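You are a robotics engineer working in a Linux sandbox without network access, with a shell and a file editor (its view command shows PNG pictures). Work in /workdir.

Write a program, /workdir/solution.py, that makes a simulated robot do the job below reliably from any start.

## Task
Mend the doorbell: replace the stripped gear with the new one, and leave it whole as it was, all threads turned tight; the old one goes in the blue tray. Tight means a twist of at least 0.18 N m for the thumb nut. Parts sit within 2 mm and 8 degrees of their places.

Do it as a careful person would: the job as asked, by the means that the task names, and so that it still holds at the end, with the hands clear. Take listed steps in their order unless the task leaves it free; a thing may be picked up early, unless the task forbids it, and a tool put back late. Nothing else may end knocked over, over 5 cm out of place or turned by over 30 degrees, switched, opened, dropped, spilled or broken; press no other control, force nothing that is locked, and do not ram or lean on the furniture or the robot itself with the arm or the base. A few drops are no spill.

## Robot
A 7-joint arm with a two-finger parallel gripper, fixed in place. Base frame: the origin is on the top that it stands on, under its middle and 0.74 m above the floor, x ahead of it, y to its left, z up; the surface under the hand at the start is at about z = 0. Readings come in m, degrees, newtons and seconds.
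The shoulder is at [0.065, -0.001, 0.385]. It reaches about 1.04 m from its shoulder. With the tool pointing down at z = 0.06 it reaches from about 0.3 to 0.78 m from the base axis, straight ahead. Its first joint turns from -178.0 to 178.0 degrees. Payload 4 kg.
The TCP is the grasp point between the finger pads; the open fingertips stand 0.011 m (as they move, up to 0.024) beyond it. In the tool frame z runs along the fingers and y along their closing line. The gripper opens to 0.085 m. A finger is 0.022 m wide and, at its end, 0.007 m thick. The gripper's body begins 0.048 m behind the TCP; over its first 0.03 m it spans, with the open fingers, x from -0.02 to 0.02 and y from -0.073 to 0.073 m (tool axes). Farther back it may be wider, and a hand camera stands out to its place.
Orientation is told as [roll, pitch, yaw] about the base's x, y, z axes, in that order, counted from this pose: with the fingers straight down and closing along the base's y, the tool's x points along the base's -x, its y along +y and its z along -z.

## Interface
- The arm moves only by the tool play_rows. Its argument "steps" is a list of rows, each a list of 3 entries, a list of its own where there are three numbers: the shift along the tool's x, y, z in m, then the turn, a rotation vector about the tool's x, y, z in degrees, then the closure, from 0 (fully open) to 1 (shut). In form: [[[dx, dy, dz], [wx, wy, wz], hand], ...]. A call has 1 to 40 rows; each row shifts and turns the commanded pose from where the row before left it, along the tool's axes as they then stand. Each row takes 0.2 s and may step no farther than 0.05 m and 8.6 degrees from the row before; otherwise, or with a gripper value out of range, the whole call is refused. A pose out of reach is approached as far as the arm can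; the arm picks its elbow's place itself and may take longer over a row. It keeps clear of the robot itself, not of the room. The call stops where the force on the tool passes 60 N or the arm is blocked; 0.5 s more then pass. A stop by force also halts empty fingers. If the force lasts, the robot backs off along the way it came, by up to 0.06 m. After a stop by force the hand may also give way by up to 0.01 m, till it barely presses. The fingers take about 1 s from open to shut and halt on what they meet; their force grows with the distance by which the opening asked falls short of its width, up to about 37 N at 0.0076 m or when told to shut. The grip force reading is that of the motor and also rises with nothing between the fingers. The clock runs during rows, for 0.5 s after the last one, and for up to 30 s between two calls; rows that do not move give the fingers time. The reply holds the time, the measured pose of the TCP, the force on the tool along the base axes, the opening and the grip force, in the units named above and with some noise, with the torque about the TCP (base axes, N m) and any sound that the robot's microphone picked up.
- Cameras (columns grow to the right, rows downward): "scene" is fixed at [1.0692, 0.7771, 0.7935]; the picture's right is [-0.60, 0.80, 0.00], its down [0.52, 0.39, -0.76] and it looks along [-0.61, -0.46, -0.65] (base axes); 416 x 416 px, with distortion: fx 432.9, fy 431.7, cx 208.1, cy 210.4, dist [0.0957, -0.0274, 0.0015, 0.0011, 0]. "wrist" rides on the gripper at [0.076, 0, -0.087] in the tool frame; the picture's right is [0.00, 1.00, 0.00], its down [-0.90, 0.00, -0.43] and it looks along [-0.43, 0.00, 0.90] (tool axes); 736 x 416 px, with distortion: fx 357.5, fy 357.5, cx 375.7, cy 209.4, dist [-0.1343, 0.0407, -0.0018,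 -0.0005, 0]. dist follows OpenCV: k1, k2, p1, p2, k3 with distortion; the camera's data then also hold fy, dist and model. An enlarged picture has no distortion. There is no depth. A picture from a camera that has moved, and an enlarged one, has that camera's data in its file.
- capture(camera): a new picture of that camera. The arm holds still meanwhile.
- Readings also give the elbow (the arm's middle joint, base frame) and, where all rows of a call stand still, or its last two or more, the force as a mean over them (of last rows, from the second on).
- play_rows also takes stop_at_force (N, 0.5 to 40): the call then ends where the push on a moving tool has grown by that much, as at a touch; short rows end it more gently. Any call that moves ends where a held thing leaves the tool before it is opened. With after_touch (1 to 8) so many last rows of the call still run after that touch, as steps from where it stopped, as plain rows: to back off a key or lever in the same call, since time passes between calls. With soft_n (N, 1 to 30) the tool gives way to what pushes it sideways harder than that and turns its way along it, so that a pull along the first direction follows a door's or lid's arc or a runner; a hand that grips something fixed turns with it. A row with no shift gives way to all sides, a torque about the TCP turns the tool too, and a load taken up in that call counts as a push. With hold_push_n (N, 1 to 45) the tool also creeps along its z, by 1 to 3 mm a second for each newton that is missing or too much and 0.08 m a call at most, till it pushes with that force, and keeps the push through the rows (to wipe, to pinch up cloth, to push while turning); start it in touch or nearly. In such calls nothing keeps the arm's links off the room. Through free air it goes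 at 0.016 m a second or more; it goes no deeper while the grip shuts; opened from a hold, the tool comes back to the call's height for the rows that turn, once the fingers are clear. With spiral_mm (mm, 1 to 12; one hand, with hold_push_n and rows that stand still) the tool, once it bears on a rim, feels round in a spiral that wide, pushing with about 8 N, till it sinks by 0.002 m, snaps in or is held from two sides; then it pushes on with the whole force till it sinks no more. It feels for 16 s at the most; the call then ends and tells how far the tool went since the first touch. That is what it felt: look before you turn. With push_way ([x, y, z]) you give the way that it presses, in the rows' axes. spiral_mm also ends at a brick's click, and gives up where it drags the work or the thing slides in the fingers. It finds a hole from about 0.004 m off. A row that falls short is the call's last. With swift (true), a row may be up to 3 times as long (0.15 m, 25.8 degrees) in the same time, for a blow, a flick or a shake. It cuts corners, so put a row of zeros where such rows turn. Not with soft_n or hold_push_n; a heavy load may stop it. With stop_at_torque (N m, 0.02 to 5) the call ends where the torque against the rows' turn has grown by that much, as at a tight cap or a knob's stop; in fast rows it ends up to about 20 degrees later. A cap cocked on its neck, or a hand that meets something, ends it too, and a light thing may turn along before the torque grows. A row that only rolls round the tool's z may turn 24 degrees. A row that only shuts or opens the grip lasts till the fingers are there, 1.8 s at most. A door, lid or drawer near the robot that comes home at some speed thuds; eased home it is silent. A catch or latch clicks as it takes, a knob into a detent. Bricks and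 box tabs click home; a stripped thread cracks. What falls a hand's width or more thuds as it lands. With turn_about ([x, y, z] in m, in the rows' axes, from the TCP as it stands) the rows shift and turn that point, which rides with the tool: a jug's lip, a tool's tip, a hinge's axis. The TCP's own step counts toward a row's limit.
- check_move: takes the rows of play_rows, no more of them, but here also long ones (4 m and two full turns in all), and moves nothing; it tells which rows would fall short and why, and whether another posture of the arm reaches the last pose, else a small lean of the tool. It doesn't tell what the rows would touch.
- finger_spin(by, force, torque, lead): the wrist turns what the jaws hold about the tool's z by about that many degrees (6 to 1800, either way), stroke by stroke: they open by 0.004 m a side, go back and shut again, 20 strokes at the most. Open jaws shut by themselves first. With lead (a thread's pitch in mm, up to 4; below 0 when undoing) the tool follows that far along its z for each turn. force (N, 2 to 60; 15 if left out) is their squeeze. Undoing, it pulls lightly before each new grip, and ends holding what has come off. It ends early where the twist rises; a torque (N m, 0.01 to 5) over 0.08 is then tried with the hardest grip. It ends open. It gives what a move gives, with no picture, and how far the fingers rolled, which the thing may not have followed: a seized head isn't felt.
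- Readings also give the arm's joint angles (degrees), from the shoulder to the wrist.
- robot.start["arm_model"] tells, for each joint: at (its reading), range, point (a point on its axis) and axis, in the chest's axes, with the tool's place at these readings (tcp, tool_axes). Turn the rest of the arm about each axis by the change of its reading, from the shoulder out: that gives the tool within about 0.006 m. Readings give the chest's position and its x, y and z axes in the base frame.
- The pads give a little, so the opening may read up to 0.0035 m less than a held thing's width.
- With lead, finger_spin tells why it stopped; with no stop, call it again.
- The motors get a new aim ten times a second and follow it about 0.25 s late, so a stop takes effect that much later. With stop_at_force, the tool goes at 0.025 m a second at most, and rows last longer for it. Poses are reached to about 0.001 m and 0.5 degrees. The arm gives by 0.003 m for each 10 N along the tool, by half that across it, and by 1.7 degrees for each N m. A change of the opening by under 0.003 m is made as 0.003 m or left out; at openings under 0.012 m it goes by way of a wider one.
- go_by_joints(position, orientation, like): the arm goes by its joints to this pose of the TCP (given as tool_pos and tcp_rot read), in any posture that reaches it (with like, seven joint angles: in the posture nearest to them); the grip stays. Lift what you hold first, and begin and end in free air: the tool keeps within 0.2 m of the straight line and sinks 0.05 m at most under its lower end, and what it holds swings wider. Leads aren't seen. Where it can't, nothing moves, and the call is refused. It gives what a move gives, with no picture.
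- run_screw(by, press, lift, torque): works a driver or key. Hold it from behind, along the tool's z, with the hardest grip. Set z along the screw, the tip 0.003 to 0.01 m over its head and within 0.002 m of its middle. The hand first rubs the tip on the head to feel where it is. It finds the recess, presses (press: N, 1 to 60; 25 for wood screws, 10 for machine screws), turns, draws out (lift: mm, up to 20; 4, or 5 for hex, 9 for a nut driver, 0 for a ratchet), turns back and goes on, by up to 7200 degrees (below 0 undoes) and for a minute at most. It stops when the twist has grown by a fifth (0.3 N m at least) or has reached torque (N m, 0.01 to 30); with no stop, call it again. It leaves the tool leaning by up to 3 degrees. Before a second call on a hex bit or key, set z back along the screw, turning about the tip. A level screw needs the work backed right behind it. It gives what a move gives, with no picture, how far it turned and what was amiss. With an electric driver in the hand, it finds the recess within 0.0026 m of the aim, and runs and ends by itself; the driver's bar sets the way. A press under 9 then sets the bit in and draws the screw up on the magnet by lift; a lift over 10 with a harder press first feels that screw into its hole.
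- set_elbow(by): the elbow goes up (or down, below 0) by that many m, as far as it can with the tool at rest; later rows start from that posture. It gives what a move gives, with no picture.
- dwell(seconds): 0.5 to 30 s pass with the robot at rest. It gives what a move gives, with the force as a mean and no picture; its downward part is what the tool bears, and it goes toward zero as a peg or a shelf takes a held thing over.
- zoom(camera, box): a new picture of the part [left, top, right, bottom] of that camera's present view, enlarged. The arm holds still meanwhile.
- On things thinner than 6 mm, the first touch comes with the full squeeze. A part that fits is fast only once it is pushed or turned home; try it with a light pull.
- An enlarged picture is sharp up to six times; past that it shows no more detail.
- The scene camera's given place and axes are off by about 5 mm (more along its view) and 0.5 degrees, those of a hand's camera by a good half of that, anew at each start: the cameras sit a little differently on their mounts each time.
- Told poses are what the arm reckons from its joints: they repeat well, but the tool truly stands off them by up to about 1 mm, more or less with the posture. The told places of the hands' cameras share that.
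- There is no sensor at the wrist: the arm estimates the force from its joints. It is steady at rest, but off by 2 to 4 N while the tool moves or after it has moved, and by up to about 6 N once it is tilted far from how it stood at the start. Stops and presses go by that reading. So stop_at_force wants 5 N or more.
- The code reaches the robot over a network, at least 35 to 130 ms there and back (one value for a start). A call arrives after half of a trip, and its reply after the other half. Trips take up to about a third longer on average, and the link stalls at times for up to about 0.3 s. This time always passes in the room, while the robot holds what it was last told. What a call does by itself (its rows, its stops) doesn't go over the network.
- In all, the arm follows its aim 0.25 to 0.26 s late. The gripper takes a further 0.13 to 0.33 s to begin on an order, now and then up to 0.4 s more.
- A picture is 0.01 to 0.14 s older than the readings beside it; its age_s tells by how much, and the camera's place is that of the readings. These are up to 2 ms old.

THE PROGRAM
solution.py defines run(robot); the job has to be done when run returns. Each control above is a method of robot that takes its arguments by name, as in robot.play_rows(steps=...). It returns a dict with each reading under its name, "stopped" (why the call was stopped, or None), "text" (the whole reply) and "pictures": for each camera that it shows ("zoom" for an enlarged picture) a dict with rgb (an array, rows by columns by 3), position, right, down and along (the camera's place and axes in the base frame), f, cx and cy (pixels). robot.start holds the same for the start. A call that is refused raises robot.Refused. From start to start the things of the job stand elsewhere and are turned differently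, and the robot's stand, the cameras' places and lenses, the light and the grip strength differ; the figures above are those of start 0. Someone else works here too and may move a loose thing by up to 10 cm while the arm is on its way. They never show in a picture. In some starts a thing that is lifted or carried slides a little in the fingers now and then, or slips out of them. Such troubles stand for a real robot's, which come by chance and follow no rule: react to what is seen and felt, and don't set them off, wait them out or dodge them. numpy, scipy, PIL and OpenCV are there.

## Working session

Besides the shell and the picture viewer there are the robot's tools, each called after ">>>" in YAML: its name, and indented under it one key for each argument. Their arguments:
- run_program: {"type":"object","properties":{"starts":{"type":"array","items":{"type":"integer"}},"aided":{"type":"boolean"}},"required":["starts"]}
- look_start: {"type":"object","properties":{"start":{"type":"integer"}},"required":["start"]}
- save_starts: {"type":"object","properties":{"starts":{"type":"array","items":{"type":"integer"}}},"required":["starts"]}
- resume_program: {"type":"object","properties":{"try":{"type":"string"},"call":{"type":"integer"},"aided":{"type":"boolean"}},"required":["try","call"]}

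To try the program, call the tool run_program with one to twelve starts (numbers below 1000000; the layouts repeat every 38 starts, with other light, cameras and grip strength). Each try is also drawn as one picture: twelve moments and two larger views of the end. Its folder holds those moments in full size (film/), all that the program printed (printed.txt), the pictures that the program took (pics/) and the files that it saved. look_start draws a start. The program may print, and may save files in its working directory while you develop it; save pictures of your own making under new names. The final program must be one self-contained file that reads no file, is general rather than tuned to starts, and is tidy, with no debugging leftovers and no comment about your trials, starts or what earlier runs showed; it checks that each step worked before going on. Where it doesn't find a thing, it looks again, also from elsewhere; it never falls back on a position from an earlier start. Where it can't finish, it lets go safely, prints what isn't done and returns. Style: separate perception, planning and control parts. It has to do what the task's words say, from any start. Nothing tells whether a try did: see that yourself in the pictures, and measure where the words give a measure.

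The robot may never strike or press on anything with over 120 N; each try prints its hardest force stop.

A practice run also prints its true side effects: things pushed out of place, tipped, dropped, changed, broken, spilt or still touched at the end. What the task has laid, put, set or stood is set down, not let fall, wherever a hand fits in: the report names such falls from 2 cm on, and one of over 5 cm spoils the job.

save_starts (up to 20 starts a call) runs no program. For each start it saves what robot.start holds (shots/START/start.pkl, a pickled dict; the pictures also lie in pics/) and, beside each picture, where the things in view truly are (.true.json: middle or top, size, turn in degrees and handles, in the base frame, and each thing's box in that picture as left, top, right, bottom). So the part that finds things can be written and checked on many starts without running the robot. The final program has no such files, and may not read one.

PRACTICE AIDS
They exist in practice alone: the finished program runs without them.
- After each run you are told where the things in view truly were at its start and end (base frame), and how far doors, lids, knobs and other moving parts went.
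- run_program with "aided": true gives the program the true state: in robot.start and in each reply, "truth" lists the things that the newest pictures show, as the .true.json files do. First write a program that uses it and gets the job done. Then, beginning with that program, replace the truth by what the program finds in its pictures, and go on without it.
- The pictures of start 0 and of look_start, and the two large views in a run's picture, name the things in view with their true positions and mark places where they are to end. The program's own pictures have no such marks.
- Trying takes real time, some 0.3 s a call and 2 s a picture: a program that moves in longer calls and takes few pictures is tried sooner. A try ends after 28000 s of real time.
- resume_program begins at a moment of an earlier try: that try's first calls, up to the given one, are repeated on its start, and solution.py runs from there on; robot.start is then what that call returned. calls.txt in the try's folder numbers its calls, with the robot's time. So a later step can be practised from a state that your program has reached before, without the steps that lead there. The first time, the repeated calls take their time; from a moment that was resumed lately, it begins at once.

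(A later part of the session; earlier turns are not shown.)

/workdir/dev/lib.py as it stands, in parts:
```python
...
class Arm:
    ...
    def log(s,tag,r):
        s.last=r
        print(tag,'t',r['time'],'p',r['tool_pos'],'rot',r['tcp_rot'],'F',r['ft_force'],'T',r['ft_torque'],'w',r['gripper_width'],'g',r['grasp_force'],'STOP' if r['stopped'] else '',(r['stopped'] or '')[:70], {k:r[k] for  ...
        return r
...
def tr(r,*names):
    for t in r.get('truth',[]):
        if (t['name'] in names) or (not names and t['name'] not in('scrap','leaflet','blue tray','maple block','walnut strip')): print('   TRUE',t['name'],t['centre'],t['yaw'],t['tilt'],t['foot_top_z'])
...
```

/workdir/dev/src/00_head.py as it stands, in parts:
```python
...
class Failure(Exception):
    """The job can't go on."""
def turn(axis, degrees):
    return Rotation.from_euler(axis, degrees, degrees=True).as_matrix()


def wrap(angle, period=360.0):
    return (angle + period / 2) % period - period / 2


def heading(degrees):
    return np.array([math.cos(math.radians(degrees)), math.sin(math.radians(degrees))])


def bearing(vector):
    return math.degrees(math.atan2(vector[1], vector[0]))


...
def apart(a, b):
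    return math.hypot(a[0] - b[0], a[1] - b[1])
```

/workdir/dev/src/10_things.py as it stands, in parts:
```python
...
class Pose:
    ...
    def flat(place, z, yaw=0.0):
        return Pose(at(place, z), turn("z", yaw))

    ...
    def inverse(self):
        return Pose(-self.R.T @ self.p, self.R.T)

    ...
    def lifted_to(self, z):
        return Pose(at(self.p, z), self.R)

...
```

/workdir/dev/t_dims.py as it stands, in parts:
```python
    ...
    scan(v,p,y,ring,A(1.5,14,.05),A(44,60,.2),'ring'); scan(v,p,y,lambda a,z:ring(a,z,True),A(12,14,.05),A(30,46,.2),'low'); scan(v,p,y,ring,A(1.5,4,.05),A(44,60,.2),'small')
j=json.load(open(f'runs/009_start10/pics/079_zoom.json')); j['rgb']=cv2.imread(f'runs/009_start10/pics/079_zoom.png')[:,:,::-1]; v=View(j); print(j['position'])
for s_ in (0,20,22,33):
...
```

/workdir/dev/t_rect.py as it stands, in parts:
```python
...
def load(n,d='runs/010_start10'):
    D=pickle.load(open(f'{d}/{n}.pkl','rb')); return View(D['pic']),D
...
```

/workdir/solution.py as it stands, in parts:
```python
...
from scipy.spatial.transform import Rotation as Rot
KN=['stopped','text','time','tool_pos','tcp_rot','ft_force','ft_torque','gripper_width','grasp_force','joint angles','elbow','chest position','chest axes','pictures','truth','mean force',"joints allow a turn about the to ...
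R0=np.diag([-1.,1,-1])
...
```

```bash
cd /workdir; cat > dev/src/20_perception.py <<'E'
# ---------------------------------------------------------------------------------------------
# Perception
# ---------------------------------------------------------------------------------------------

CELL = 0.003        # of a map of the table
SURE = 0.08         # the least score at which a fitted outline is taken for the part


def sample(image, pixels):
    pixels = pixels.astype(np.float32)
    return cv2.remap(image, pixels[..., 0], pixels[..., 1], cv2.INTER_LINEAR)


class View:
    """A picture with its camera; mount corrects the camera's place, along its own axes."""

    def __init__(self, picture, mount=(0, 0, 0), opening=None):
        self.rgb = np.asarray(picture["rgb"])
        self.axes = np.array([picture["right"], picture["down"], picture["along"]], float)
        self.origin = np.array(picture["position"], float) + np.array(mount) @ self.axes
        self.focal = np.array([picture["f"], picture.get("fy", picture["f"])], float)
        self.middle = np.array([picture["cx"], picture["cy"]], float)
        self.dist = picture.get("dist")
        self.opening = opening      # of the fingers, where they are in the picture
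        self._edges = {}

    def slopes(self, points):
        local = (np.asarray(points) - self.origin) @ self.axes.T
        depth = np.maximum(local[..., 2], 1e-3)
        return local[..., 0] / depth, local[..., 1] / depth

    def project(self, points):
        x, y = self.slopes(points)
        if self.dist is not None:
            k1, k2, p1, p2, k3 = self.dist
            r2 = np.minimum(x * x + y * y, 2.5)
            gain = 1 + r2 * (k1 + r2 * (k2 + r2 * k3))
            x, y = (x * gain + 2 * p1 * x * y + p2 * (r2 + 2 * x * x),
                    y * gain + p1 * (r2 + 2 * y * y) + 2 * p2 * x * y)
        return np.stack([x, y], -1) * self.focal + self.middle

    def shows(self, points):
        """Which points lie in the picture and clear of the fingers."""
        size = np.array(self.rgb.shape[1::-1])
        shown = (np.abs(self.project(points) - size / 2) < size / 2 - 2).all(-1)
        if self.opening is not None:
            x, y = self.slopes(points)
            shown &= (y < 0.04) | (np.abs(x) < 4 * (self.opening - 0.02))
        return shown

    def hues(self):
        """Warmth, yellow against purple, and brightness, each as a log ratio."""
        smooth = cv2.GaussianBlur(self.rgb.astype(np.float32), (0, 0), 1.0)
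        red, green, blue = cv2.split(np.log(smooth + 4))
        return np.dstack([red - blue, green - (red + blue) / 2, (red + green + blue) / 3])

    def edges(self, blur):
        """The strength of edges, times the cosine and sine of twice their normal's angle."""
        blur = round(blur, 1)
        if blur not in self._edges:
            image = cv2.GaussianBlur(np.log(self.rgb.astype(np.float32) + 25), (0, 0), blur)
            gx = cv2.Sobel(image, cv2.CV_32F, 1, 0) * (blur / 8)
            gy = cv2.Sobel(image, cv2.CV_32F, 0, 1) * (blur / 8)
            xx, yy, xy = (gx * gx).sum(2), (gy * gy).sum(2), (gx * gy).sum(2)
            field = np.dstack([xx - yy, 2 * xy]) / ((xx + yy + 1e-4) ** 0.75)[..., None]
            self._edges[blur] = field - cv2.GaussianBlur(field, (0, 0), 4 * blur)
        return self._edges[blur]

    def support(self, outline, places, R, blur):
        """How well the picture bears out the outline, turned by R, at each of the places."""
        points, ways, facing = (outline[:, i:i + 3] @ R.T for i in (0, 3, 6))
        middle = places.mean(0)
        seen = ((self.origin - middle - points) * facing).sum(1) >= 0
        points, ways = points[seen], ways[seen]
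        way = self.project(middle + points + 1e-4 * ways) - self.project(middle + points)
        angle = 2 * np.arctan2(way[:, 0], -way[:, 1])
        field = sample(self.edges(blur), self.project(places[:, None] + points))
        return (field[..., 0] * np.cos(angle) + field[..., 1] * np.sin(angle)).mean(1)


def steps(span, step):
    count = math.ceil(span / step - 1e-6)
    return np.arange(-count, count + 1) * step


def fit(view, outline, guess, shift, spin=0.0, rise=0.0, tilt=0.0, hinges=()):
    """The pose near guess at which the outline lies best on the picture's edges, and its score.

    It may lie off by shift to the side, by rise in height, by spin about its own z, and by tilt
    about each of the hinges (ways in the base frame).
    """
    centre = np.array([0, 0, outline[:, 2].mean()])
    outline = outline - np.r_[centre, np.zeros(6)]
    radius = np.percentile(np.hypot(outline[:, 0], outline[:, 1]), 75)
    ray = guess.place(centre) - view.origin
    pixels_per_m = view.focal[0] / np.linalg.norm(ray)

    def scan(pose, step, shift, spin, rise, tilt):
        sideways = np.stack(np.meshgrid(steps(shift, step), steps(shift, step), [0]), -1)
        upward = steps(rise, 4 * step)[:, None] * ray / ray[2]
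        places = pose.p + (sideways.reshape(-1, 1, 3) + upward).reshape(-1, 3)
        angle = math.degrees(step / radius)
        leans = [np.eye(3)]
        for hinge in hinges:
            leans = [Rotation.from_rotvec(math.radians(a) * np.array(hinge)).as_matrix() @ lean
                     for a in steps(tilt, 2 * angle) for lean in leans]
        blur = max(1.0, 0.6 * max(step, 0.00025) * pixels_per_m)
        found = []
        for R in (lean @ pose.R @ turn("z", a) for a in steps(spin, angle) for lean in leans):
            scores = view.support(outline, places, R, blur)
            found += [(scores[i], Pose(places[i], R)) for i in np.argsort(-scores)[:8]]
        return sorted(found, key=lambda entry: -entry[0])

    def refine(pose, step):
        while step > 0.00008:
            step /= 2
            angle = math.degrees(step / radius)
            score, pose = scan(pose, step, 2 * step, spin and 2 * angle, rise and 8 * step,
                               tilt and 2 * angle)[0]
        return score, pose

    def alike(a, b):
        return apart(a.p, b.p) < 2.5 * first and np.abs(a.R - b.R).max() * radius < 2.5 * first

    first = min(0.0015, max(0.0007, shift / 16))
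    seeds = []
    for _, pose in scan(Pose(guess.place(centre), guess.R), first, shift, spin, rise, tilt):
        if len(seeds) < 6 and not any(alike(pose, seed) for seed in seeds):
            seeds.append(pose)
    score, pose = max((refine(seed, first) for seed in seeds), key=lambda entry: entry[0])
    return Pose(pose.place(-centre), pose.R), float(score)


def solve_mount(sightings, z):
    """From one thing at height z seen from all sides: its place, the mount's error, the misfit."""
    def misfit(x):
        return np.concatenate([pose.p + x[2:] @ view.axes - at(x, z) for view, pose in sightings])

    solution = least_squares(misfit, np.r_[sightings[0][1].p[:2], 0, 0, 0])
    return solution.x[:2], solution.x[2:], float(np.abs(solution.fun).max())


def share(mask, inner, outer):
    """For each cell of a map, the mean of mask over the ring between these radii around it."""
    count = int(outer / CELL)
    distance = np.hypot(*np.mgrid[-count:count + 1, -count:count + 1]) * CELL
    kernel = ((distance >= inner) & (distance <= outer)).astype(np.float32)
    return cv2.filter2D(mask.astype(np.float32), -1, kernel / kernel.sum(),
                        borderType=cv2.BORDER_CONSTANT)


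class Grid:
    """The cells of a square map."""

    def __init__(self, centre, half):
        self.line = steps(half, CELL)
        self.centre = np.array(centre[:2], float)
        self.xy = np.stack(np.meshgrid(self.line, self.line), -1) + self.centre

    def plane(self, z):
        return np.dstack([self.xy, np.full(self.xy.shape[:2], z)])

    def distance(self, place):
        return np.linalg.norm(self.xy - place[:2], axis=-1)

    def read(self, values, points):
        index = np.rint((points[..., :2] - self.xy[0, 0]) / CELL).astype(int)
        index = np.clip(index, 0, len(self.line) - 1)
        return values[index[..., 1], index[..., 0]]

    def peaks(self, score, least, spacing, most=3):
        score, found = score.copy(), []
        while len(found) < most and score.max() > least:
            found.append(self.xy[np.unravel_index(score.argmax(), score.shape)])
            score[self.distance(found[-1]) < spacing] = -1
        return found


def spot_bell(view):
    """The likely places of the bell in a wide view, best first: a brass disc on brown wood."""
    grid = Grid((0, 0), 0.9)
    warm, yellow, _ = cv2.split(view.hues())
    common = np.percentile(yellow, 75)
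    masks = (yellow > common + 0.08, (yellow < common - 0.04) & (warm > np.percentile(warm, 75)))
    brass, brown = (sample(mask.astype(np.float32), view.project(grid.plane(z)))
                    * view.shows(grid.plane(z)) for mask, z in zip(masks, (0.05, 0.02)))
    score = share(brass, 0, 0.05) - share(brass, 0.07, 0.11)
    score *= np.sqrt(np.maximum(share(brown, 0.06, 0.10), 0) + 0.02)
    return grid.peaks(score * (grid.distance((0, 0)) < 0.85), 0.25, 0.1)


COLOURS = {     # by hues taken relative to those of the table
    "table": lambda warm, yellow, bright: (np.abs(warm) < 0.17) & (np.abs(yellow) < 0.04)
    & (bright > -0.8) & (bright < 0.45),
    "paper": lambda warm, yellow, bright: (warm < -0.2) & (warm > -0.6) & (yellow > -0.08)
    & (bright > -0.25),
    "steel": lambda warm, yellow, bright: (warm < -0.16) & (warm > -0.7) & (bright > -1.0),
    "brass": lambda warm, yellow, bright: yellow > 0.06,
    "brown": lambda warm, yellow, bright: (warm > 0.05) & (np.abs(yellow) < 0.1) & (bright < -0.4),
    "red": lambda warm, yellow, bright: (yellow < -0.25) & (warm > 0.2),
    "blue": lambda warm, yellow, bright: warm < -0.8,
}


def table_hues(view, bell):
    """The hues of the bare table: those of most of what lies round the bell."""
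    points = np.array([[at(bell + radius * heading(angle), 0) for angle in range(0, 360, 3)]
                       for radius in (0.12, 0.14, 0.16)])
    return np.median(sample(view.hues(), view.project(points))[view.shows(points)], axis=0)


class Mosaic:
    """Views from the hand's camera, laid on a map of the table."""

    def __init__(self, views, wood, centre, half):
        self.views = views
        self.grid = Grid(centre, half)
        self.hues = []
        for view in views:
            hues = view.hues() - wood
            table = COLOURS["table"](hues[..., 0], hues[..., 1], 0)
            if table.any():
                hues[..., 2] -= np.median(hues[..., 2][table])
            self.hues.append(hues)

    def coloured(self, colour, z=0.0):
        """For each cell at this height, the share of its views in which it has this colour."""
        points = self.grid.plane(z)
        hits, looks = np.zeros((2, *points.shape[:2]), np.float32)
        for view, hues in zip(self.views, self.hues):
            shown = view.shows(points)
            mask = COLOURS[colour](*cv2.split(hues)).astype(np.float32)
            hits += sample(mask, view.project(points)) * shown
            looks += shown
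        return hits / np.maximum(looks, 1)

    def spot(self, part, allowed, z=0.0):
        """The likely places of a part that lies at height z, best first."""
        mask = self.coloured(part.colour, z + part.height / 2)
        core = min(part.radius, 0.018) if part is not GONG else part.radius
        score = share(mask, 0, core) - share(mask, part.radius + 0.008, part.radius + 0.02)
        return self.grid.peaks(score * allowed, 0.2, part.radius + 0.015)

    def tray(self):
        """The tray's pose, or None where it isn't seen whole."""
        blue = (self.coloured("blue", 0.8 * TRAY_RIM) > 0.45).astype(np.uint8)
        contours, _ = cv2.findContours(blue, cv2.RETR_EXTERNAL, cv2.CHAIN_APPROX_SIMPLE)
        for contour in sorted(contours, key=cv2.contourArea, reverse=True):
            middle, sides, angle = cv2.minAreaRect(contour)
            if np.abs(np.sort(sides)[::-1] * CELL - TRAY_SIZE).max() < 0.025:
                place = self.grid.xy[0, 0] + np.array(middle) * CELL
                return Pose.flat(place, 0, angle + (90 if sides[1] > sides[0] else 0))
        return None

    def leaflet(self):
        """The middle of the leaflet's front edge, with y pointing back; None where there's none."""
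        table = self.coloured("table")
        paper = cv2.morphologyEx(self.coloured("paper"), cv2.MORPH_CLOSE, np.ones((15, 15)))
        half, line = SHEET_WIDTH / 2, steps(SHEET_WIDTH / 2 + 0.05, CELL)
        cells = np.stack(np.meshgrid(line, line), -1)
        best, pose = 0.9, None
        for yaw in range(0, 360, 2):
            x, y = cells @ heading(yaw), cells @ heading(yaw + 90)
            sheet = (np.abs(x) < half) & (y > 0) & (y < 0.05)
            around = (np.abs(x) < half + 0.04) & (y > -0.03) & (y < 0.02) & ~sheet
            score = (cv2.filter2D(paper - table, -1, sheet / sheet.sum())
                     + cv2.filter2D(table, -1, around / around.sum()))
            if score.max() > best:
                best, pose = score.max(), Pose.flat(self.grid.peaks(score, 0, 0, 1)[0], 0, yaw)
        return pose


E
cat > dev/t_survey.py <<'E'
import glob,pickle,time,sys
for f in ('00_head','10_things','20_perception'): exec(open(f'/workdir/dev/src/{f}.py').read())
o=[]
for d in sorted(glob.glob('runs/013_*')):
    ov=pickle.load(open(d+'/over.pkl','rb')); T={t['name']:t for v in ov.values() for t in v[3]}
    c=np.array(T['brass gong']['centre'][:2]); views=[View(v[0],opening=0.085) for v in ov.values()]
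    t0=time.time(); wood=np.median([table_hues(v,c) for v in views],0); m=Mosaic(views,wood,c,0.45)
    L=m.leaflet(); tr=m.tray(); g=m.spot(NEW_GEAR,1)
    l=T['leaflet']; front=np.array(l['centre'][:2])-0.0965*heading(l['yaw']+90)
    print(d[9:],round(time.time()-t0,1),'leaf',L and (np.round(turn('z',-l['yaw'])[:2,:2]@(L.p[:2]-front),3),round(wrap(L.yaw-l['yaw']))),'tray',tr and (np.round(tr.p[:2]-T['blue tray']['centre'][:2],3),round(wrap(tr.yaw-T['blue tray']['yaw'],180))),'gear',[round(apart(p,T['new gear']['centre']),3) for p in g],'bell',[[round(apart(p,c),3) for p in spot_bell(v)] for v in views])
    o.append((np.dstack([m.coloured('paper'),m.coloured('table'),m.coloured('brass')])[::-1]*255).astype(np.uint8))
cv2.imwrite('dev/a.png',cv2.resize(np.vstack([np.hstack(o[k:k+4]) for k in range(0,12,4)]),None,fx=1.3,fy=1.3))
E
python dev/t_survey.py
```

```text
start0 1.5 leaf (array([ 0.319, -0.317]), -176) tray (array([0.007, 0.   ]), 0) gear [0.009, 0.141, 0.204] bell [[0.008], [0.006]]
start13 1.5 leaf (array([0.   , 0.005]), -2) tray (array([-0.   , -0.003]), 1) gear [0.347, 0.418, 0.694] bell [[0.002], [0.001]]
start17 1.4 leaf (array([0.005, 0.004]), -1) tray (array([ 0.005, -0.001]), 0) gear [0.299, 0.363, 0.371] bell [[0.003], [0.002]]
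start18 1.5 leaf (array([0.018, 0.011]), -5) tray (array([ 0.001, -0.001]), 0) gear [0.343, 0.441, 0.001] bell [[0.003], [0.004]]
start20 1.5 leaf (array([0.007, 0.002]), -1) tray (array([-0.003, -0.004]), 4) gear [0.001, 0.242, 0.278] bell [[0.003], [0.004]]
start22 1.5 leaf (array([0.014, 0.004]), 0) tray None gear [0.0, 0.29, 0.236] bell [[0.002], [0.002]]
start24 1.4 leaf (array([ 0.252, -0.572]), 132) tray (array([-0.004,  0.001]), 1) gear [0.001, 0.404, 0.501] bell [[0.002], [0.004]]
start27 1.5 leaf (array([0.003, 0.004]), 0) tray (array([-0.003, -0.001]), 1) gear [0.341, 0.002, 0.203] bell [[0.006], [0.001]]
start3 1.4 leaf (array([0.   , 0.003]), -2) tray (array([ 0.004, -0.039]), 43) gear [0.001, 0.366, 0.415] bell [[0.004], [0.003]]
start31 1.4 leaf (array([0.006, 0.003]), 0) tray (array([-0.002, -0.003]), 4) gear [0.001, 0.442, 0.52] bell [[0.001], [0.002]]
start33 1.4 leaf (array([-0.008,  0.001]), 0) tray (array([ 0.001, -0.003]), 4) gear [0.001, 0.316, 0.101] bell [[0.003], [0.004]]
start6 1.5 leaf (array([0.02 , 0.002]), 1) tray (array([ 0.001, -0.002]), 0) gear [0.396, 0.131, 0.003] bell [[0.006], [0.007]]
```

View /workdir/dev/a.png

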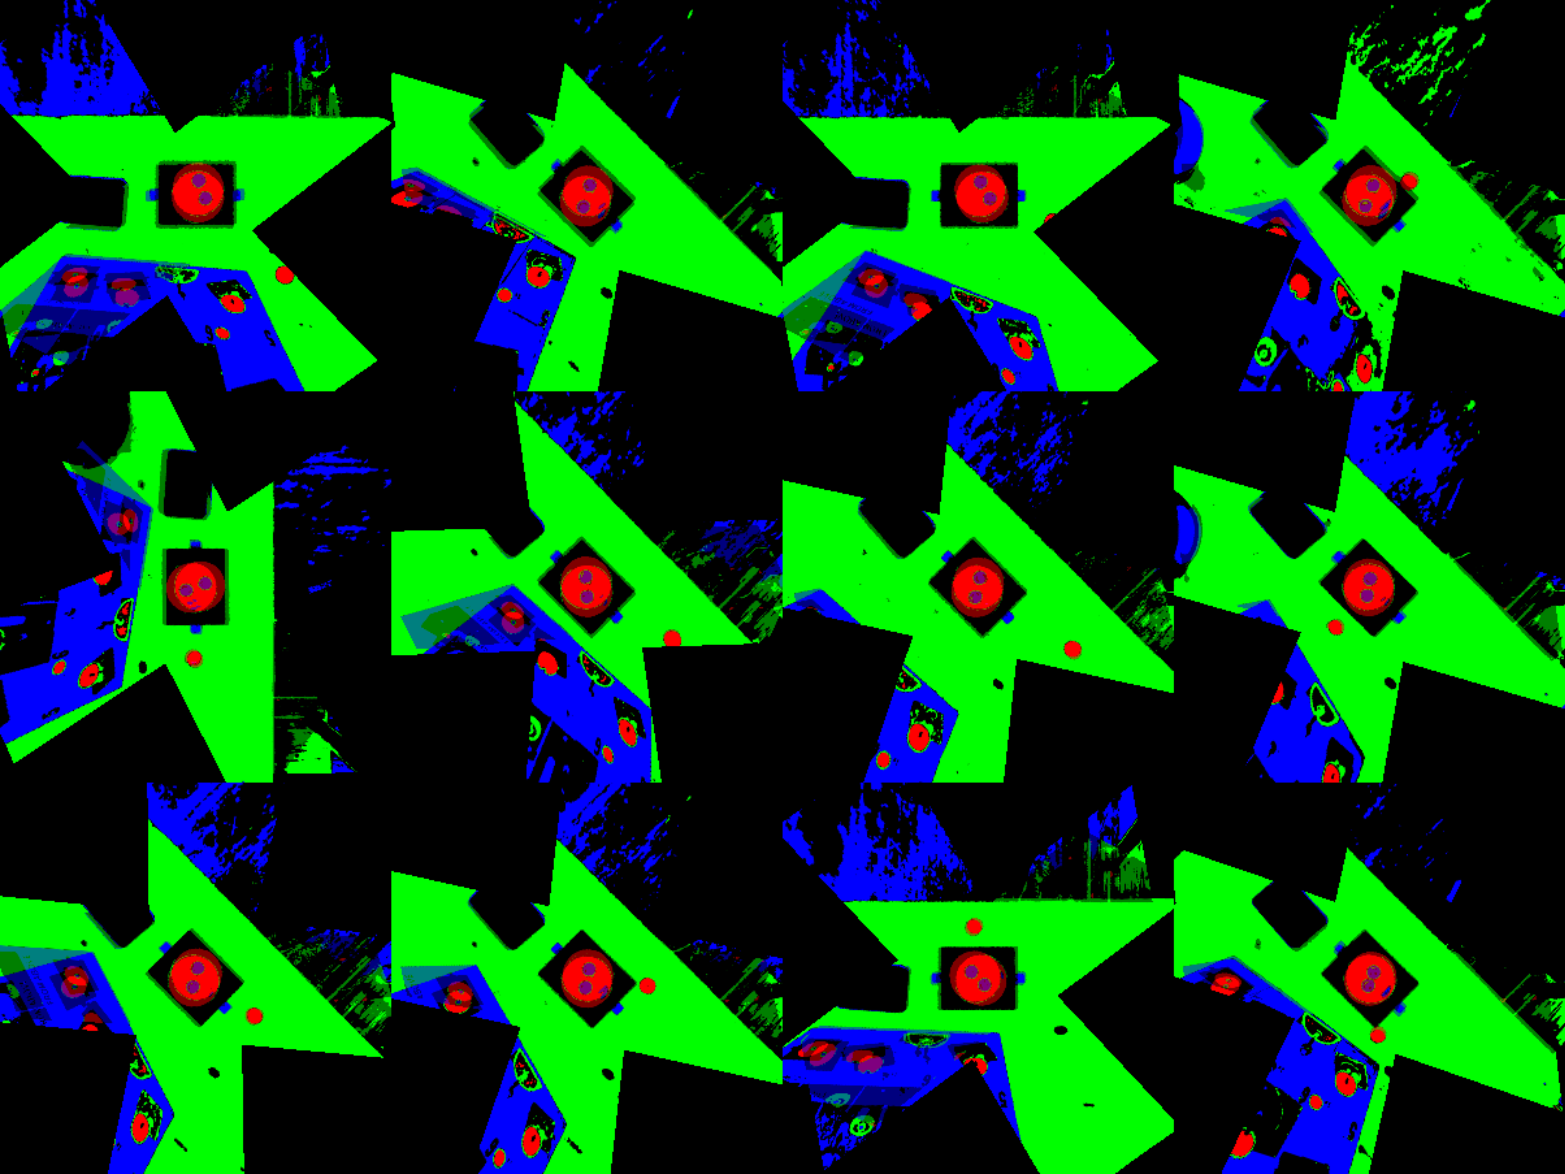

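```bash
cd /workdir; python - <<'E'
import re
s=open('dev/src/20_perception.py').read()
a=s.index('    def tray(self):'); b=s.index('    def leaflet(self):')
s=s[:a]+'''    def best_box(self, maps, half, yaws):
        """The pose and score of the best match; maps(x, y) gives pairs of a map and its mask."""
        line = steps(half, CELL)
        cells = np.stack(np.meshgrid(line, line), -1)
        best, pose = -math.inf, None
        for yaw in yaws:
            score = sum(cv2.filter2D(values, -1, mask / mask.sum(), borderType=cv2.BORDER_CONSTANT)
                        for values, mask in maps(cells @ heading(yaw), cells @ heading(yaw + 90)))
            if score.max() > best:
                best = float(score.max())
                pose = Pose.flat(self.grid.xy.reshape(-1, 2)[score.argmax()], 0, yaw)
        return pose, best

    def tray(self):
        """The tray's likeliest pose, and a score that is 1 where all of it is seen."""
        z = 0.8 * TRAY_RIM
        blue = (2 * self.coloured("blue", z) - 1) * self.seen(z)

        def maps(x, y):
            beyond = np.maximum(np.abs(x) - TRAY_SIZE[0] / 2, np.abs(y) - TRAY_SIZE[1] / 2)
            return (blue, beyond < 0), (-np.maximum(blue, 0), (beyond > 0) & (beyond < 0.015))

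        return self.best_box(maps, 0.11, range(0, 180, 3))

    def leaflet(self):
        """The middle of the leaflet's front edge, with y pointing back; None where there's none."""
        table = self.coloured("table")
        sheet = cv2.morphologyEx(self.coloured("paper"), cv2.MORPH_CLOSE, np.ones((15, 15))) - table
        half = SHEET_WIDTH / 2

        def maps(x, y):
            behind = (np.abs(x) < half) & (y > 0) & (y < 0.05)
            before = (np.abs(x) < half) & (y > -0.03) & (y < 0)
            beside = (np.abs(np.abs(x) - half - 0.02) < 0.02) & (np.abs(y) < 0.02)
            return (sheet, behind), (table, before), (table, beside)

        pose, score = self.best_box(maps, half + 0.05, range(0, 360, 2))
        return pose if score > 1.5 else None


'''
s=s.replace('''    def coloured(self, colour, z=0.0):''','''    def seen(self, z=0.0):
        return np.any([view.shows(self.grid.plane(z)) for view in self.views], axis=0)

    def coloured(self, colour, z=0.0):''')
open('dev/src/20_perception.py','w').write(s)
E
cat > dev/src/30_planning.py <<'E'
# ---------------------------------------------------------------------------------------------
# Planning
# ---------------------------------------------------------------------------------------------

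SHOULDER = np.array([0.06, 0.0, 0.385])
HAND_LENGTH = 0.31      # from the wrist's middle to the TCP
FULL_STRETCH = 0.708    # from the shoulder to the wrist's middle
WRIST_RANGE = 150
TIP = 0.0235            # the fingertips stand this far beyond the TCP
HALF_FINGER = 0.011
LOW_TOP = 0.03          # taken for the height of whatever the map shows that isn't table
LOOSE_TOP = 0.058       # over any part that lies on the table
HIGH = 0.33             # the hand passes over the leaflet at this height


def tool_pose(place, z, facing, tilt=0.0):
    """The fingers down and the camera on the side of facing, to which the fingers lean by tilt."""
    return Pose(at(place, z), turn("z", facing) @ turn("y", -tilt) @ np.diag([1.0, -1.0, -1.0]))


def outward(place):
    return bearing(np.asarray(place)[:2] - SHOULDER[:2])


def wrist_turn(tool):
    return wrap(tool.yaw - outward(tool.p))


def wrist(tool):
    return tool.p - HAND_LENGTH * tool.R[:, 2]


def in_reach(tool, spare=0.0):
    return (np.linalg.norm(wrist(tool) - SHOULDER) < FULL_STRETCH - spare
            and apart(tool.p, SHOULDER) > 0.27 and abs(wrist_turn(tool)) <= WRIST_RANGE)


def nearest_in_reach(place, z):
    """The place nearest to this one over which the upright tool can stand at height z."""
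    far = math.sqrt((FULL_STRETCH - 0.02) ** 2 - (z + HAND_LENGTH - SHOULDER[2]) ** 2)
    return SHOULDER[:2] + np.clip(apart(place, SHOULDER), 0.32, far) * heading(outward(place))


def sweep(a, b):
    """The turn about the vertical from one tool pose to another, within the wrist's range."""
    return wrist_turn(b) - wrist_turn(a) + wrap(outward(b.p) - outward(a.p))


def path(a, b, step, angle):
    """Tool poses from after a up to b, at most a step and an angle apart."""
    swing = sweep(a, b)
    first = turn("z", -a.yaw) @ a.R
    bend = Rotation.from_matrix(first.T @ turn("z", -b.yaw) @ b.R).as_rotvec()
    turning = abs(swing) + math.degrees(np.linalg.norm(bend))
    count = max(1, math.ceil(max(np.linalg.norm(b.p - a.p) / step, turning / angle)))
    return [Pose(a.p + t * (b.p - a.p),
                 turn("z", a.yaw + t * swing) @ first @ Rotation.from_rotvec(t * bend).as_matrix())
            for t in np.arange(1, count + 1) / count]


def hand_points(tool, opening):
    """Points on the fingers, the gripper, the camera, the wrist and the forearm's underside."""
    half = opening / 2
    corners = [(HALF_FINGER, half + 0.007, TIP), (0, half + 0.007, TIP), (HALF_FINGER, half, TIP),
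               (0.012, half + 0.018, 0.005), (0.02, half + 0.032, -0.025), (0.02, 0.073, -0.048),
               (0.04, 0.06, -0.08)]
    points = [(i * x, j * y, z) for x, y, z in corners for i in (1, -1) for j in (1, -1)]
    points += [(x, y, z) for x in (0.06, 0.095) for y in (-0.045, 0, 0.045) for z in (-0.07, -0.11)]
    points += [(*(0.05 * heading(a)), z) for a in range(0, 360, 45) for z in steps(0.14, 0.035) - 0.22]
    forearm = wrist(tool) + np.linspace(0, 0.4, 9)[:, None] * (SHOULDER - wrist(tool))
    return np.vstack([tool.place(np.array(points)), forearm - (0, 0, 0.045)])


class Room:
    """What stands on the table: a map of the fixed things, and a list of the loose ones."""

    def __init__(self, bell, mosaic):
        self.bell = bell
        self.bell_top = NUT.seat_z + NUT.height
        self.grid = mosaic.grid
        self.leaflet = mosaic.leaflet()
        self.tray = None
        self.lying = {}         # for each part that is off the bell and not held, its pose
        table = mosaic.coloured("table")
        loose = mosaic.coloured("brass") + mosaic.coloured("blue")
        self.bare = self.distances(table > 0.7)
        self.open = self.distances((table + loose > 0.15) & (self.grid.distance(bell) > 0.065))

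    @staticmethod
    def distances(free):
        """For each cell, how far the nearest one lies that isn't free; specks don't count."""
        free = cv2.morphologyEx(free.astype(np.uint8), cv2.MORPH_CLOSE, np.ones((3, 3)))
        free = np.pad(free[1:-1, 1:-1], 1)
        return (cv2.distanceTransform(free, cv2.DIST_L2, 5) - 0.5) * CELL

    def leaflet_gap(self, points):
        if self.leaflet is None:
            return np.full(points.shape[:-1], 1.0)
        x, y, z = np.moveaxis(self.leaflet.inverse().place(points), -1, 0)
        front = (SHEET_LEAN * z - SHEET_HEIGHT * y) / math.hypot(SHEET_LEAN, SHEET_HEIGHT)
        aside = np.maximum(np.abs(x) - SHEET_WIDTH / 2, 0)
        return np.hypot(aside, np.max([front, y - SHEET_DEPTH, z - SHEET_HEIGHT, 0 * z], axis=0))

    def tray_gap(self, points):
        if self.tray is None:
            return np.full(points.shape[:-1], 1.0)
        local = np.abs(self.tray.inverse().place(points))
        box = (TRAY_SIZE[0] / 2, TRAY_SIZE[1] / 2, TRAY_RIM)
        return np.linalg.norm(np.maximum(local - box, 0), axis=-1)

    def parts_gap(self, points, but=None):
        gap = np.full(points.shape[:-1], 1.0)
        for part, pose in self.lying.items():
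            if part is not but:
                aside = np.linalg.norm(points[..., :2] - pose.p[:2], axis=-1) - part.radius
                above = points[..., 2] - pose.p[2] - part.height
                gap = np.minimum(gap, np.hypot(np.maximum(aside, 0), np.maximum(above, 0)))
        return gap

    def low_gap(self, points, but=None):
        """How far points are from the low things: the bell, the tray and the parts."""
        z = points[..., 2]
        mapped = np.hypot(self.grid.read(self.open, points), np.maximum(z - LOW_TOP, 0))
        aside = np.linalg.norm(points[..., :2] - self.bell, axis=-1)
        post = np.hypot(np.maximum(aside - 0.013, 0), np.maximum(z - self.bell_top, 0))
        return np.min([mapped, post, self.tray_gap(points), self.parts_gap(points, but)], axis=0)

    def hand_gap(self, tool, opening):
        return self.leaflet_gap(hand_points(tool, opening)).min()


def grasp_pose(part, pose, grip, tilt=0.0):
    """The tool at a part; a leaning one grips it with the low corners of the fingers."""
    facing = pose.yaw + grip
    sin, cos = math.sin(math.radians(tilt)), math.cos(math.radians(tilt))
    z = pose.p[2] + part.grip_z + TIP * (cos - 1) + HALF_FINGER * sin
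    back = TIP * sin - (0.5 * HALF_FINGER if tilt else 0)
    return tool_pose(pose.p[:2] - back * heading(facing), z, facing, tilt)


def plan_grasp(room, part, pose, grips=None, tilts=(0,)):
    """The best tool pose to grip a part and the room that the fingers then have, or None."""
    options = []
    for tilt in tilts:
        for grip in part.grips if grips is None else grips:
            tool = grasp_pose(part, pose, grip, tilt)
            if not in_reach(tool):
                continue
            points = hand_points(tool, part.opening)
            tall, low = room.leaflet_gap(points).min(), room.low_gap(points, part).min()
            merit = min(tall, 0.03) + 2 * min(low, 0.01) - 4e-5 * abs(wrist_turn(tool)) - 2e-4 * tilt
            if tall > 0.006:
                options.append((merit, tool, min(low, tall - 0.005)))
    return max(options, key=lambda option: option[0])[1:] if options else None


def plan_spot(room, part, hold, yaw, shun=()):
    """A pose on bare table near the bell for a part that is held so, turned little from yaw."""
    cells = room.grid.plane(0)
    bare = np.min([room.bare, room.tray_gap(cells), room.parts_gap(cells, part) - 0.015], axis=0)
    spare = bare - max(part.radius, 0.03)
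    cost = room.grid.distance(room.bell) + 4 * np.maximum(0.03 - spare, 0)
    cost += 2 * np.maximum(0.11 - room.leaflet_gap(cells), 0)
    for place in shun:
        spare[room.grid.distance(place) < 0.04] = 0
    for place in room.grid.peaks(np.where(spare > 0.004, 2 - cost, 0), 0, 0.015, 400):
        for change in (0, 45, -45, 90, -90):
            spot = Pose.flat(place, 0, yaw + change)
            tool = spot @ hold.inverse()
            if in_reach(tool, 0.01) and room.hand_gap(tool, part.opening) > 0.03:
                return spot
    raise Failure(f"there is no free place for the {part.name}")


def plan_route(room, start, goal, opening, below, radius):
    """Tool poses that lead to goal with a load that hangs so far below the TCP and is so wide."""
    def legs(z, *places):
        return [start.lifted_to(z), *(Pose(at(p, z), goal.R) for p in places), goal.lifted_to(z)]

    def height(route):
        poses = [pose for a, b in zip(route, route[1:]) for pose in path(a, b, 0.01, 360)]
        over_bell = min(apart(pose.p, room.bell) for pose in poses) < radius + 0.06
        return (room.bell_top + 0.012 if over_bell else LOOSE_TOP) + below

    def gap(route):
        return min(min(room.hand_gap(pose, opening),
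                       room.leaflet_gap(pose.p - (0, 0, below)) - radius + 0.02)
                   for a, b in zip(route, route[1:]) for pose in path(a, b, 0.03, 15))

    middle = (start.p[:2] + goal.p[:2]) / 2
    detours = [[]] + [[middle + size * heading(angle)] for size in (0.06, 0.12, 0.18)
                      for angle in range(0, 360, 45)]
    for places in detours:
        z = max(height(legs(0, *places)), min(start.p[2], goal.p[2]))
        route = legs(z, *places)
        route[0], route[-1] = (pose.lifted_to(max(z, pose.p[2])) for pose in (start, goal))
        needed = min(0.025, 0.8 * room.hand_gap(route[0], opening), 0.8 * room.hand_gap(route[-1], opening))
        if all(in_reach(pose) for pose in route[1:-1]) and gap(route) >= needed:
            return route + [goal]
    return legs(HIGH + below - TIP) + [goal]


E
cat > dev/src/40_control.py <<'E'
# ---------------------------------------------------------------------------------------------
# Control
# ---------------------------------------------------------------------------------------------

FULL_OPENING = 0.085


class Blocked(Failure):
    """A move through what was taken for free air was stopped."""


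class Lost(Failure):
    """The part isn't in the fingers."""


def reported_pose(reply):
    R = Rotation.from_euler("xyz", reply["tcp_rot"], degrees=True).as_matrix()
    return Pose(np.array(reply["tool_pos"], float), R @ np.diag([-1.0, 1.0, -1.0]))


class Arm:
    """Moves to poses. The robot takes steps from its last aim, so that aim is kept track of."""

    def __init__(self, robot):
        self.robot = robot
        self.reply = robot.start
        self.aim = self.pose
        self.closure = 0.0
        self.held = None

    @property
    def pose(self):
        return reported_pose(self.reply)

    @property
    def width(self):
        return self.reply["gripper_width"]

    def trust_readings(self, weight=1.0):
        pose = self.pose
        error = Rotation.from_matrix(self.aim.R.T @ pose.R).as_rotvec()
        self.aim = Pose(self.aim.p + weight * (pose.p - self.aim.p),
                        self.aim.R @ Rotation.from_rotvec(weight * error).as_matrix())

    def holds(self, part):
        return abs(self.width - part.width) < 0.004

    def play(self, rows, **stops):
        """Runs the rows, and tells whether they were stopped."""
        for i in range(0, len(rows), 40):
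            self.reply = self.robot.play_rows(steps=rows[i:i + 40], **stops)
            if self.reply["stopped"]:
                return True
        return False

    def rows_to(self, poses):
        rows = []
        for pose in poses:
            step = self.aim.inverse() @ pose
            twist = Rotation.from_matrix(step.R).as_rotvec(degrees=True)
            rows.append([step.p.tolist(), twist.tolist(), self.closure])
            self.aim = pose
        return rows

    def check_load(self):
        if self.held and (self.width < self.held.width - 0.004 or "left" in (self.reply["stopped"] or "")):
            part, self.held = self.held, None
            self.trust_readings()
            raise Lost(f"the {part.name} slipped out of the fingers")

    def move(self, *goals):
        """Goes through free air by way of the goals."""
        poses, step = [self.aim], 0.03 if self.held else 0.045
        for goal in goals:
            if np.linalg.norm(goal.p - poses[-1].p) + np.abs(goal.R - poses[-1].R).max() > 1e-6:
                poses += path(poses[-1], goal, step, 8.2)
        if len(poses) == 1:
            return
        stopped = self.play(self.rows_to(poses[1:]))
        self.check_load()
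        off = np.linalg.norm(self.pose.p - self.aim.p)
        self.trust_readings(1.0 if stopped or off > 0.003 else 0.35)
        if stopped or off > 0.02:
            raise Blocked(f"the arm didn't get through: {self.reply['stopped']}")

    def settle(self, goal):
        """Goes to a goal that has to be met closely."""
        for _ in range(3):
            self.move(goal)
            if apart(self.pose.p, goal.p) < 0.0006:
                break

    def feel(self, z, force):
        """Goes straight up or down to z, and tells whether a touch stopped it on the way."""
        rows = self.rows_to(path(self.aim, self.aim.lifted_to(z), 0.004, 8))
        stopped = self.play(rows, stop_at_force=force)
        self.check_load()
        if stopped:
            self.aim = self.aim.lifted_to(self.pose.p[2])
        return stopped

    def roll(self, degrees, **stops):
        """Turns the tool about its own z, and tells whether the turn was stopped."""
        count = math.ceil(abs(degrees) / 23)
        self.aim = Pose(self.aim.p, self.aim.R @ turn("z", degrees))
        stopped = self.play([[[0, 0, 0], [0, 0, degrees / count], self.closure]] * count, **stops)
        if stopped:
            self.trust_readings()
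        return stopped

    def open(self, width):
        self.held = None
        if self.closure != 1 - width / FULL_OPENING:
            self.closure = 1 - width / FULL_OPENING
            self.play([[[0, 0, 0], [0, 0, 0], self.closure]])

    def shut(self):
        self.closure = 1.0
        self.play([[[0, 0, 0], [0, 0, 0], self.closure]])

    def raise_elbow(self):
        if abs(self.reply["joint angles"][2]) > 25:
            self.reply = self.robot.set_elbow(by=0.2)
            self.trust_readings(0.5)

    def twist_home(self, torque, pitch):
        """Turns what lies between the fingers, and tells whether the twist rose to the torque."""
        self.reply = self.robot.finger_spin(by=60, force=30, torque=torque, lead=1000 * pitch)
        self.trust_readings()
        self.closure = 1 - self.width / FULL_OPENING
        return "torque asked" in self.reply["text"]


class Camera:
    """The camera on the hand."""

    def __init__(self, arm):
        self.arm = arm
        self.mount = np.zeros(3)
        self.first = View(arm.robot.start["pictures"]["wrist"])
        self.first_pose = arm.pose

    def wide(self):
        reply = self.arm.robot.capture(camera="wrist")
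        return View(reply["pictures"]["wrist"], self.mount, self.arm.width)

    def close(self, point, radius):
        """An enlarged view of what lies within radius of a point."""
        point = (self.first_pose @ self.arm.pose.inverse()).place(point)
        size = np.array(self.first.rgb.shape[1::-1])
        pixels = radius * self.first.focal[0] / np.linalg.norm(point - self.first.origin)
        half = size * np.clip(pixels / size[1], 1 / 12, 1 / 2)
        middle = np.clip(self.first.project(point), half, size - half)
        reply = self.arm.robot.zoom(camera="wrist", box=[*map(float, [*(middle - half), *(middle + half)])])
        return View(reply["pictures"]["zoom"], self.mount)


E
cat > dev/src/50_job.py <<'E'
class Job:
    def __init__(self, robot):
        self.robot = robot
        self.arm = Arm(robot)
        self.camera = Camera(self.arm)

    def go_high(self, place, turn_of_wrist):
        place = nearest_in_reach(place, HIGH)
        start = self.arm.aim
        self.arm.move(start.lifted_to(max(HIGH, start.p[2])), tool_pose(place, HIGH, outward(place) + turn_of_wrist))

    def look_round(self, place):
        side = 1 if wrist_turn(self.arm.aim) > 0 else -1
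        self.arm.open(FULL_OPENING)
        views = []
        for turn_of_wrist in (144, 72, 0, -72, -144):
            self.go_high(place, side * turn_of_wrist)
            views.append(self.camera.wide())
        return views

    def calibrate(self, bell):
        side = 1 if wrist_turn(self.arm.aim) > 0 else -1
        sightings = []
        for turn_of_wrist in (120, 0, -120):
            self.arm.move(tool_pose(bell, 0.145, outward(bell) + side * turn_of_wrist))
            view = self.camera.close(at(bell, 0.095), 0.032)
            pose, score = fit(view, NUT.outline, Pose.flat(bell, NUT.seat_z), 0.014, 15, 0.009)
            sightings.append((view, pose))
        return solve_mount(sightings, NUT.seat_z)


def run(robot):
    job = Job(robot)
    place = spot_bell(View(robot.start["pictures"]["scene"]))[0]
    views = job.look_round(place)
    bell = np.mean([p for v in views for p in spot_bell(v)[:1]], axis=0)
    job.arm.move(job.arm.aim.lifted_to(0.2))
    out = job.calibrate(bell)
    print(np.round(bell,4), np.round(out[0],4), np.round(out[1]*1e3,1), round(out[2]*1e3,2))
E
cat > dev/shim.py <<'E'


# ---- development shim (not part of the final program)
import pickle as _pk, time as _tm, traceback as _tb
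_LOG=open('log.txt','w'); _N=[0]; _LAST={}
def _log(*a): print(*a,file=_LOG,flush=True)
_KN={'stopped','text','time','tool_pos','tcp_rot','ft_force','ft_torque','gripper_width','grasp_force','joint angles','elbow','chest position','chest axes','pictures','truth','mean force',"joints allow a turn about the tool's z of",'arm_model'}
_SEEN={}
def _truth(r):
    for t in r.get('truth') or []:
        if t['name'] in('scrap','maple block','walnut strip'): continue
        k=(tuple(t['centre']),t['yaw'],t['tilt'],t['foot_top_z'][0]); _LAST[t['name']]=t
        if _SEEN.get(t['name'])!=k: _SEEN[t['name']]=k; _log('        TRUE',t['name'],*k)
class _Proxy:
    def __init__(s,r): s._r=r; s.start=r.start; s.Refused=r.Refused; _truth(r.start)
    def __getattr__(s,name):
        f=getattr(s._r,name)
        def g(**kw):
            r=f(**kw); _N[0]+=1
            import sys; fr=sys._getframe(1); st=[]
            while fr and fr.f_code.co_name not in('run','_run'): st.append(fr.f_code.co_name); fr=fr.f_back
            k={a:(len(b) if a=='steps' else b) for a,b in kw.items() if a!='box'}
            if name in('zoom','capture'): _log(_N[0],name,'/'.join(st[::-1][-4:]))
            else: _log(_N[0],'/'.join(x for x in st[::-1][-5:] if x!='play'),*[f'{a[:12]}={b}' for a,b in k.items()],'t',r['time'],r['tool_pos'],r['tcp_rot'],'F',r['ft_force'],'Tz',r['ft_torque'][2],'w',r['gripper_width'],'j3',round(r['joint angles'][2]),'j7',round(r['joint angles'][6]),('STOP '+r['stopped'][:110]) if r['stopped'] else '',{a:r[a] for a in r if a not in _KN and not a.startswith('stopped')} or '')
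            _truth(r); return r
        return g
_fit0=fit
def fit(view,outline,guess,*a,**k):
    t0=_tm.process_time(); pose,score=_fit0(view,outline,guess,*a,**k)
    part=[p for p in (NUT,GONG,STRIKER,PINION,NEW_GEAR) if p.outline is outline]; nm=part[0].name if part else '?'
    ts=[t for n,t in _LAST.items() if nm.split()[-1] in n]; e=''
    if ts:
        t=min(ts,key=lambda t:apart(t['centre'],pose.p)); c=pose.place(np.array([0,0,part[0].height/2]))
        e=f"ERR {np.round((c-t['centre'])*1e3,1)} yaw {wrap(pose.yaw-t['yaw'],part[0].symmetry or 1):.1f} truetilt {t['tilt']}"
    _log(f'    FIT {nm} {np.round(pose.p,4)} yaw {pose.yaw:.1f} lean {pose.lean:.1f} score {score:.3f} d {np.round((pose.p-guess.p)*1e3,1)} cpu {_tm.process_time()-t0:.1f}',e)
    im=view.rgb[:,:,::-1].copy()
    for u,v in view.project(pose.place(outline[:,:3])): cv2.circle(im,(int(round(u)),int(round(v))),1,(0,255,0),-1)
    cv2.putText(im,f'{_N[0]} {nm} {score:.3f}',(5,20),0,0.7,(0,255,255),2); cv2.imwrite(f'fit_{_N[0]:03d}.jpg',im)
    _pk.dump(dict(guess=(guess.p,guess.R),a=a,k=k,name=nm,pose=(pose.p,pose.R),score=score,origin=view.origin,truth=dict(_LAST)),open(f'fit_{_N[0]:03d}.pkl','wb'))
    return pose,score
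_run=run
def run(robot):
    try: _run(_Proxy(robot))
    except Exception: _log(_tb.format_exc()); print(_tb.format_exc()[-600:])
    _pk.dump(_LAST,open('truth.pkl','wb'))
E
cat > dev/build.sh <<'E'
#!/bin/bash
cd /workdir; cat dev/src/*.py > solution.py; [ "$1" = shim ] && cat dev/shim.py >> solution.py; python -c "import ast;ast.parse(open('solution.py').read())" && python -m pyflakes solution.py 2>/dev/null; wc -l solution.py
E
chmod +x dev/build.sh; dev/build.sh shim
```

```text
890 solution.py
```

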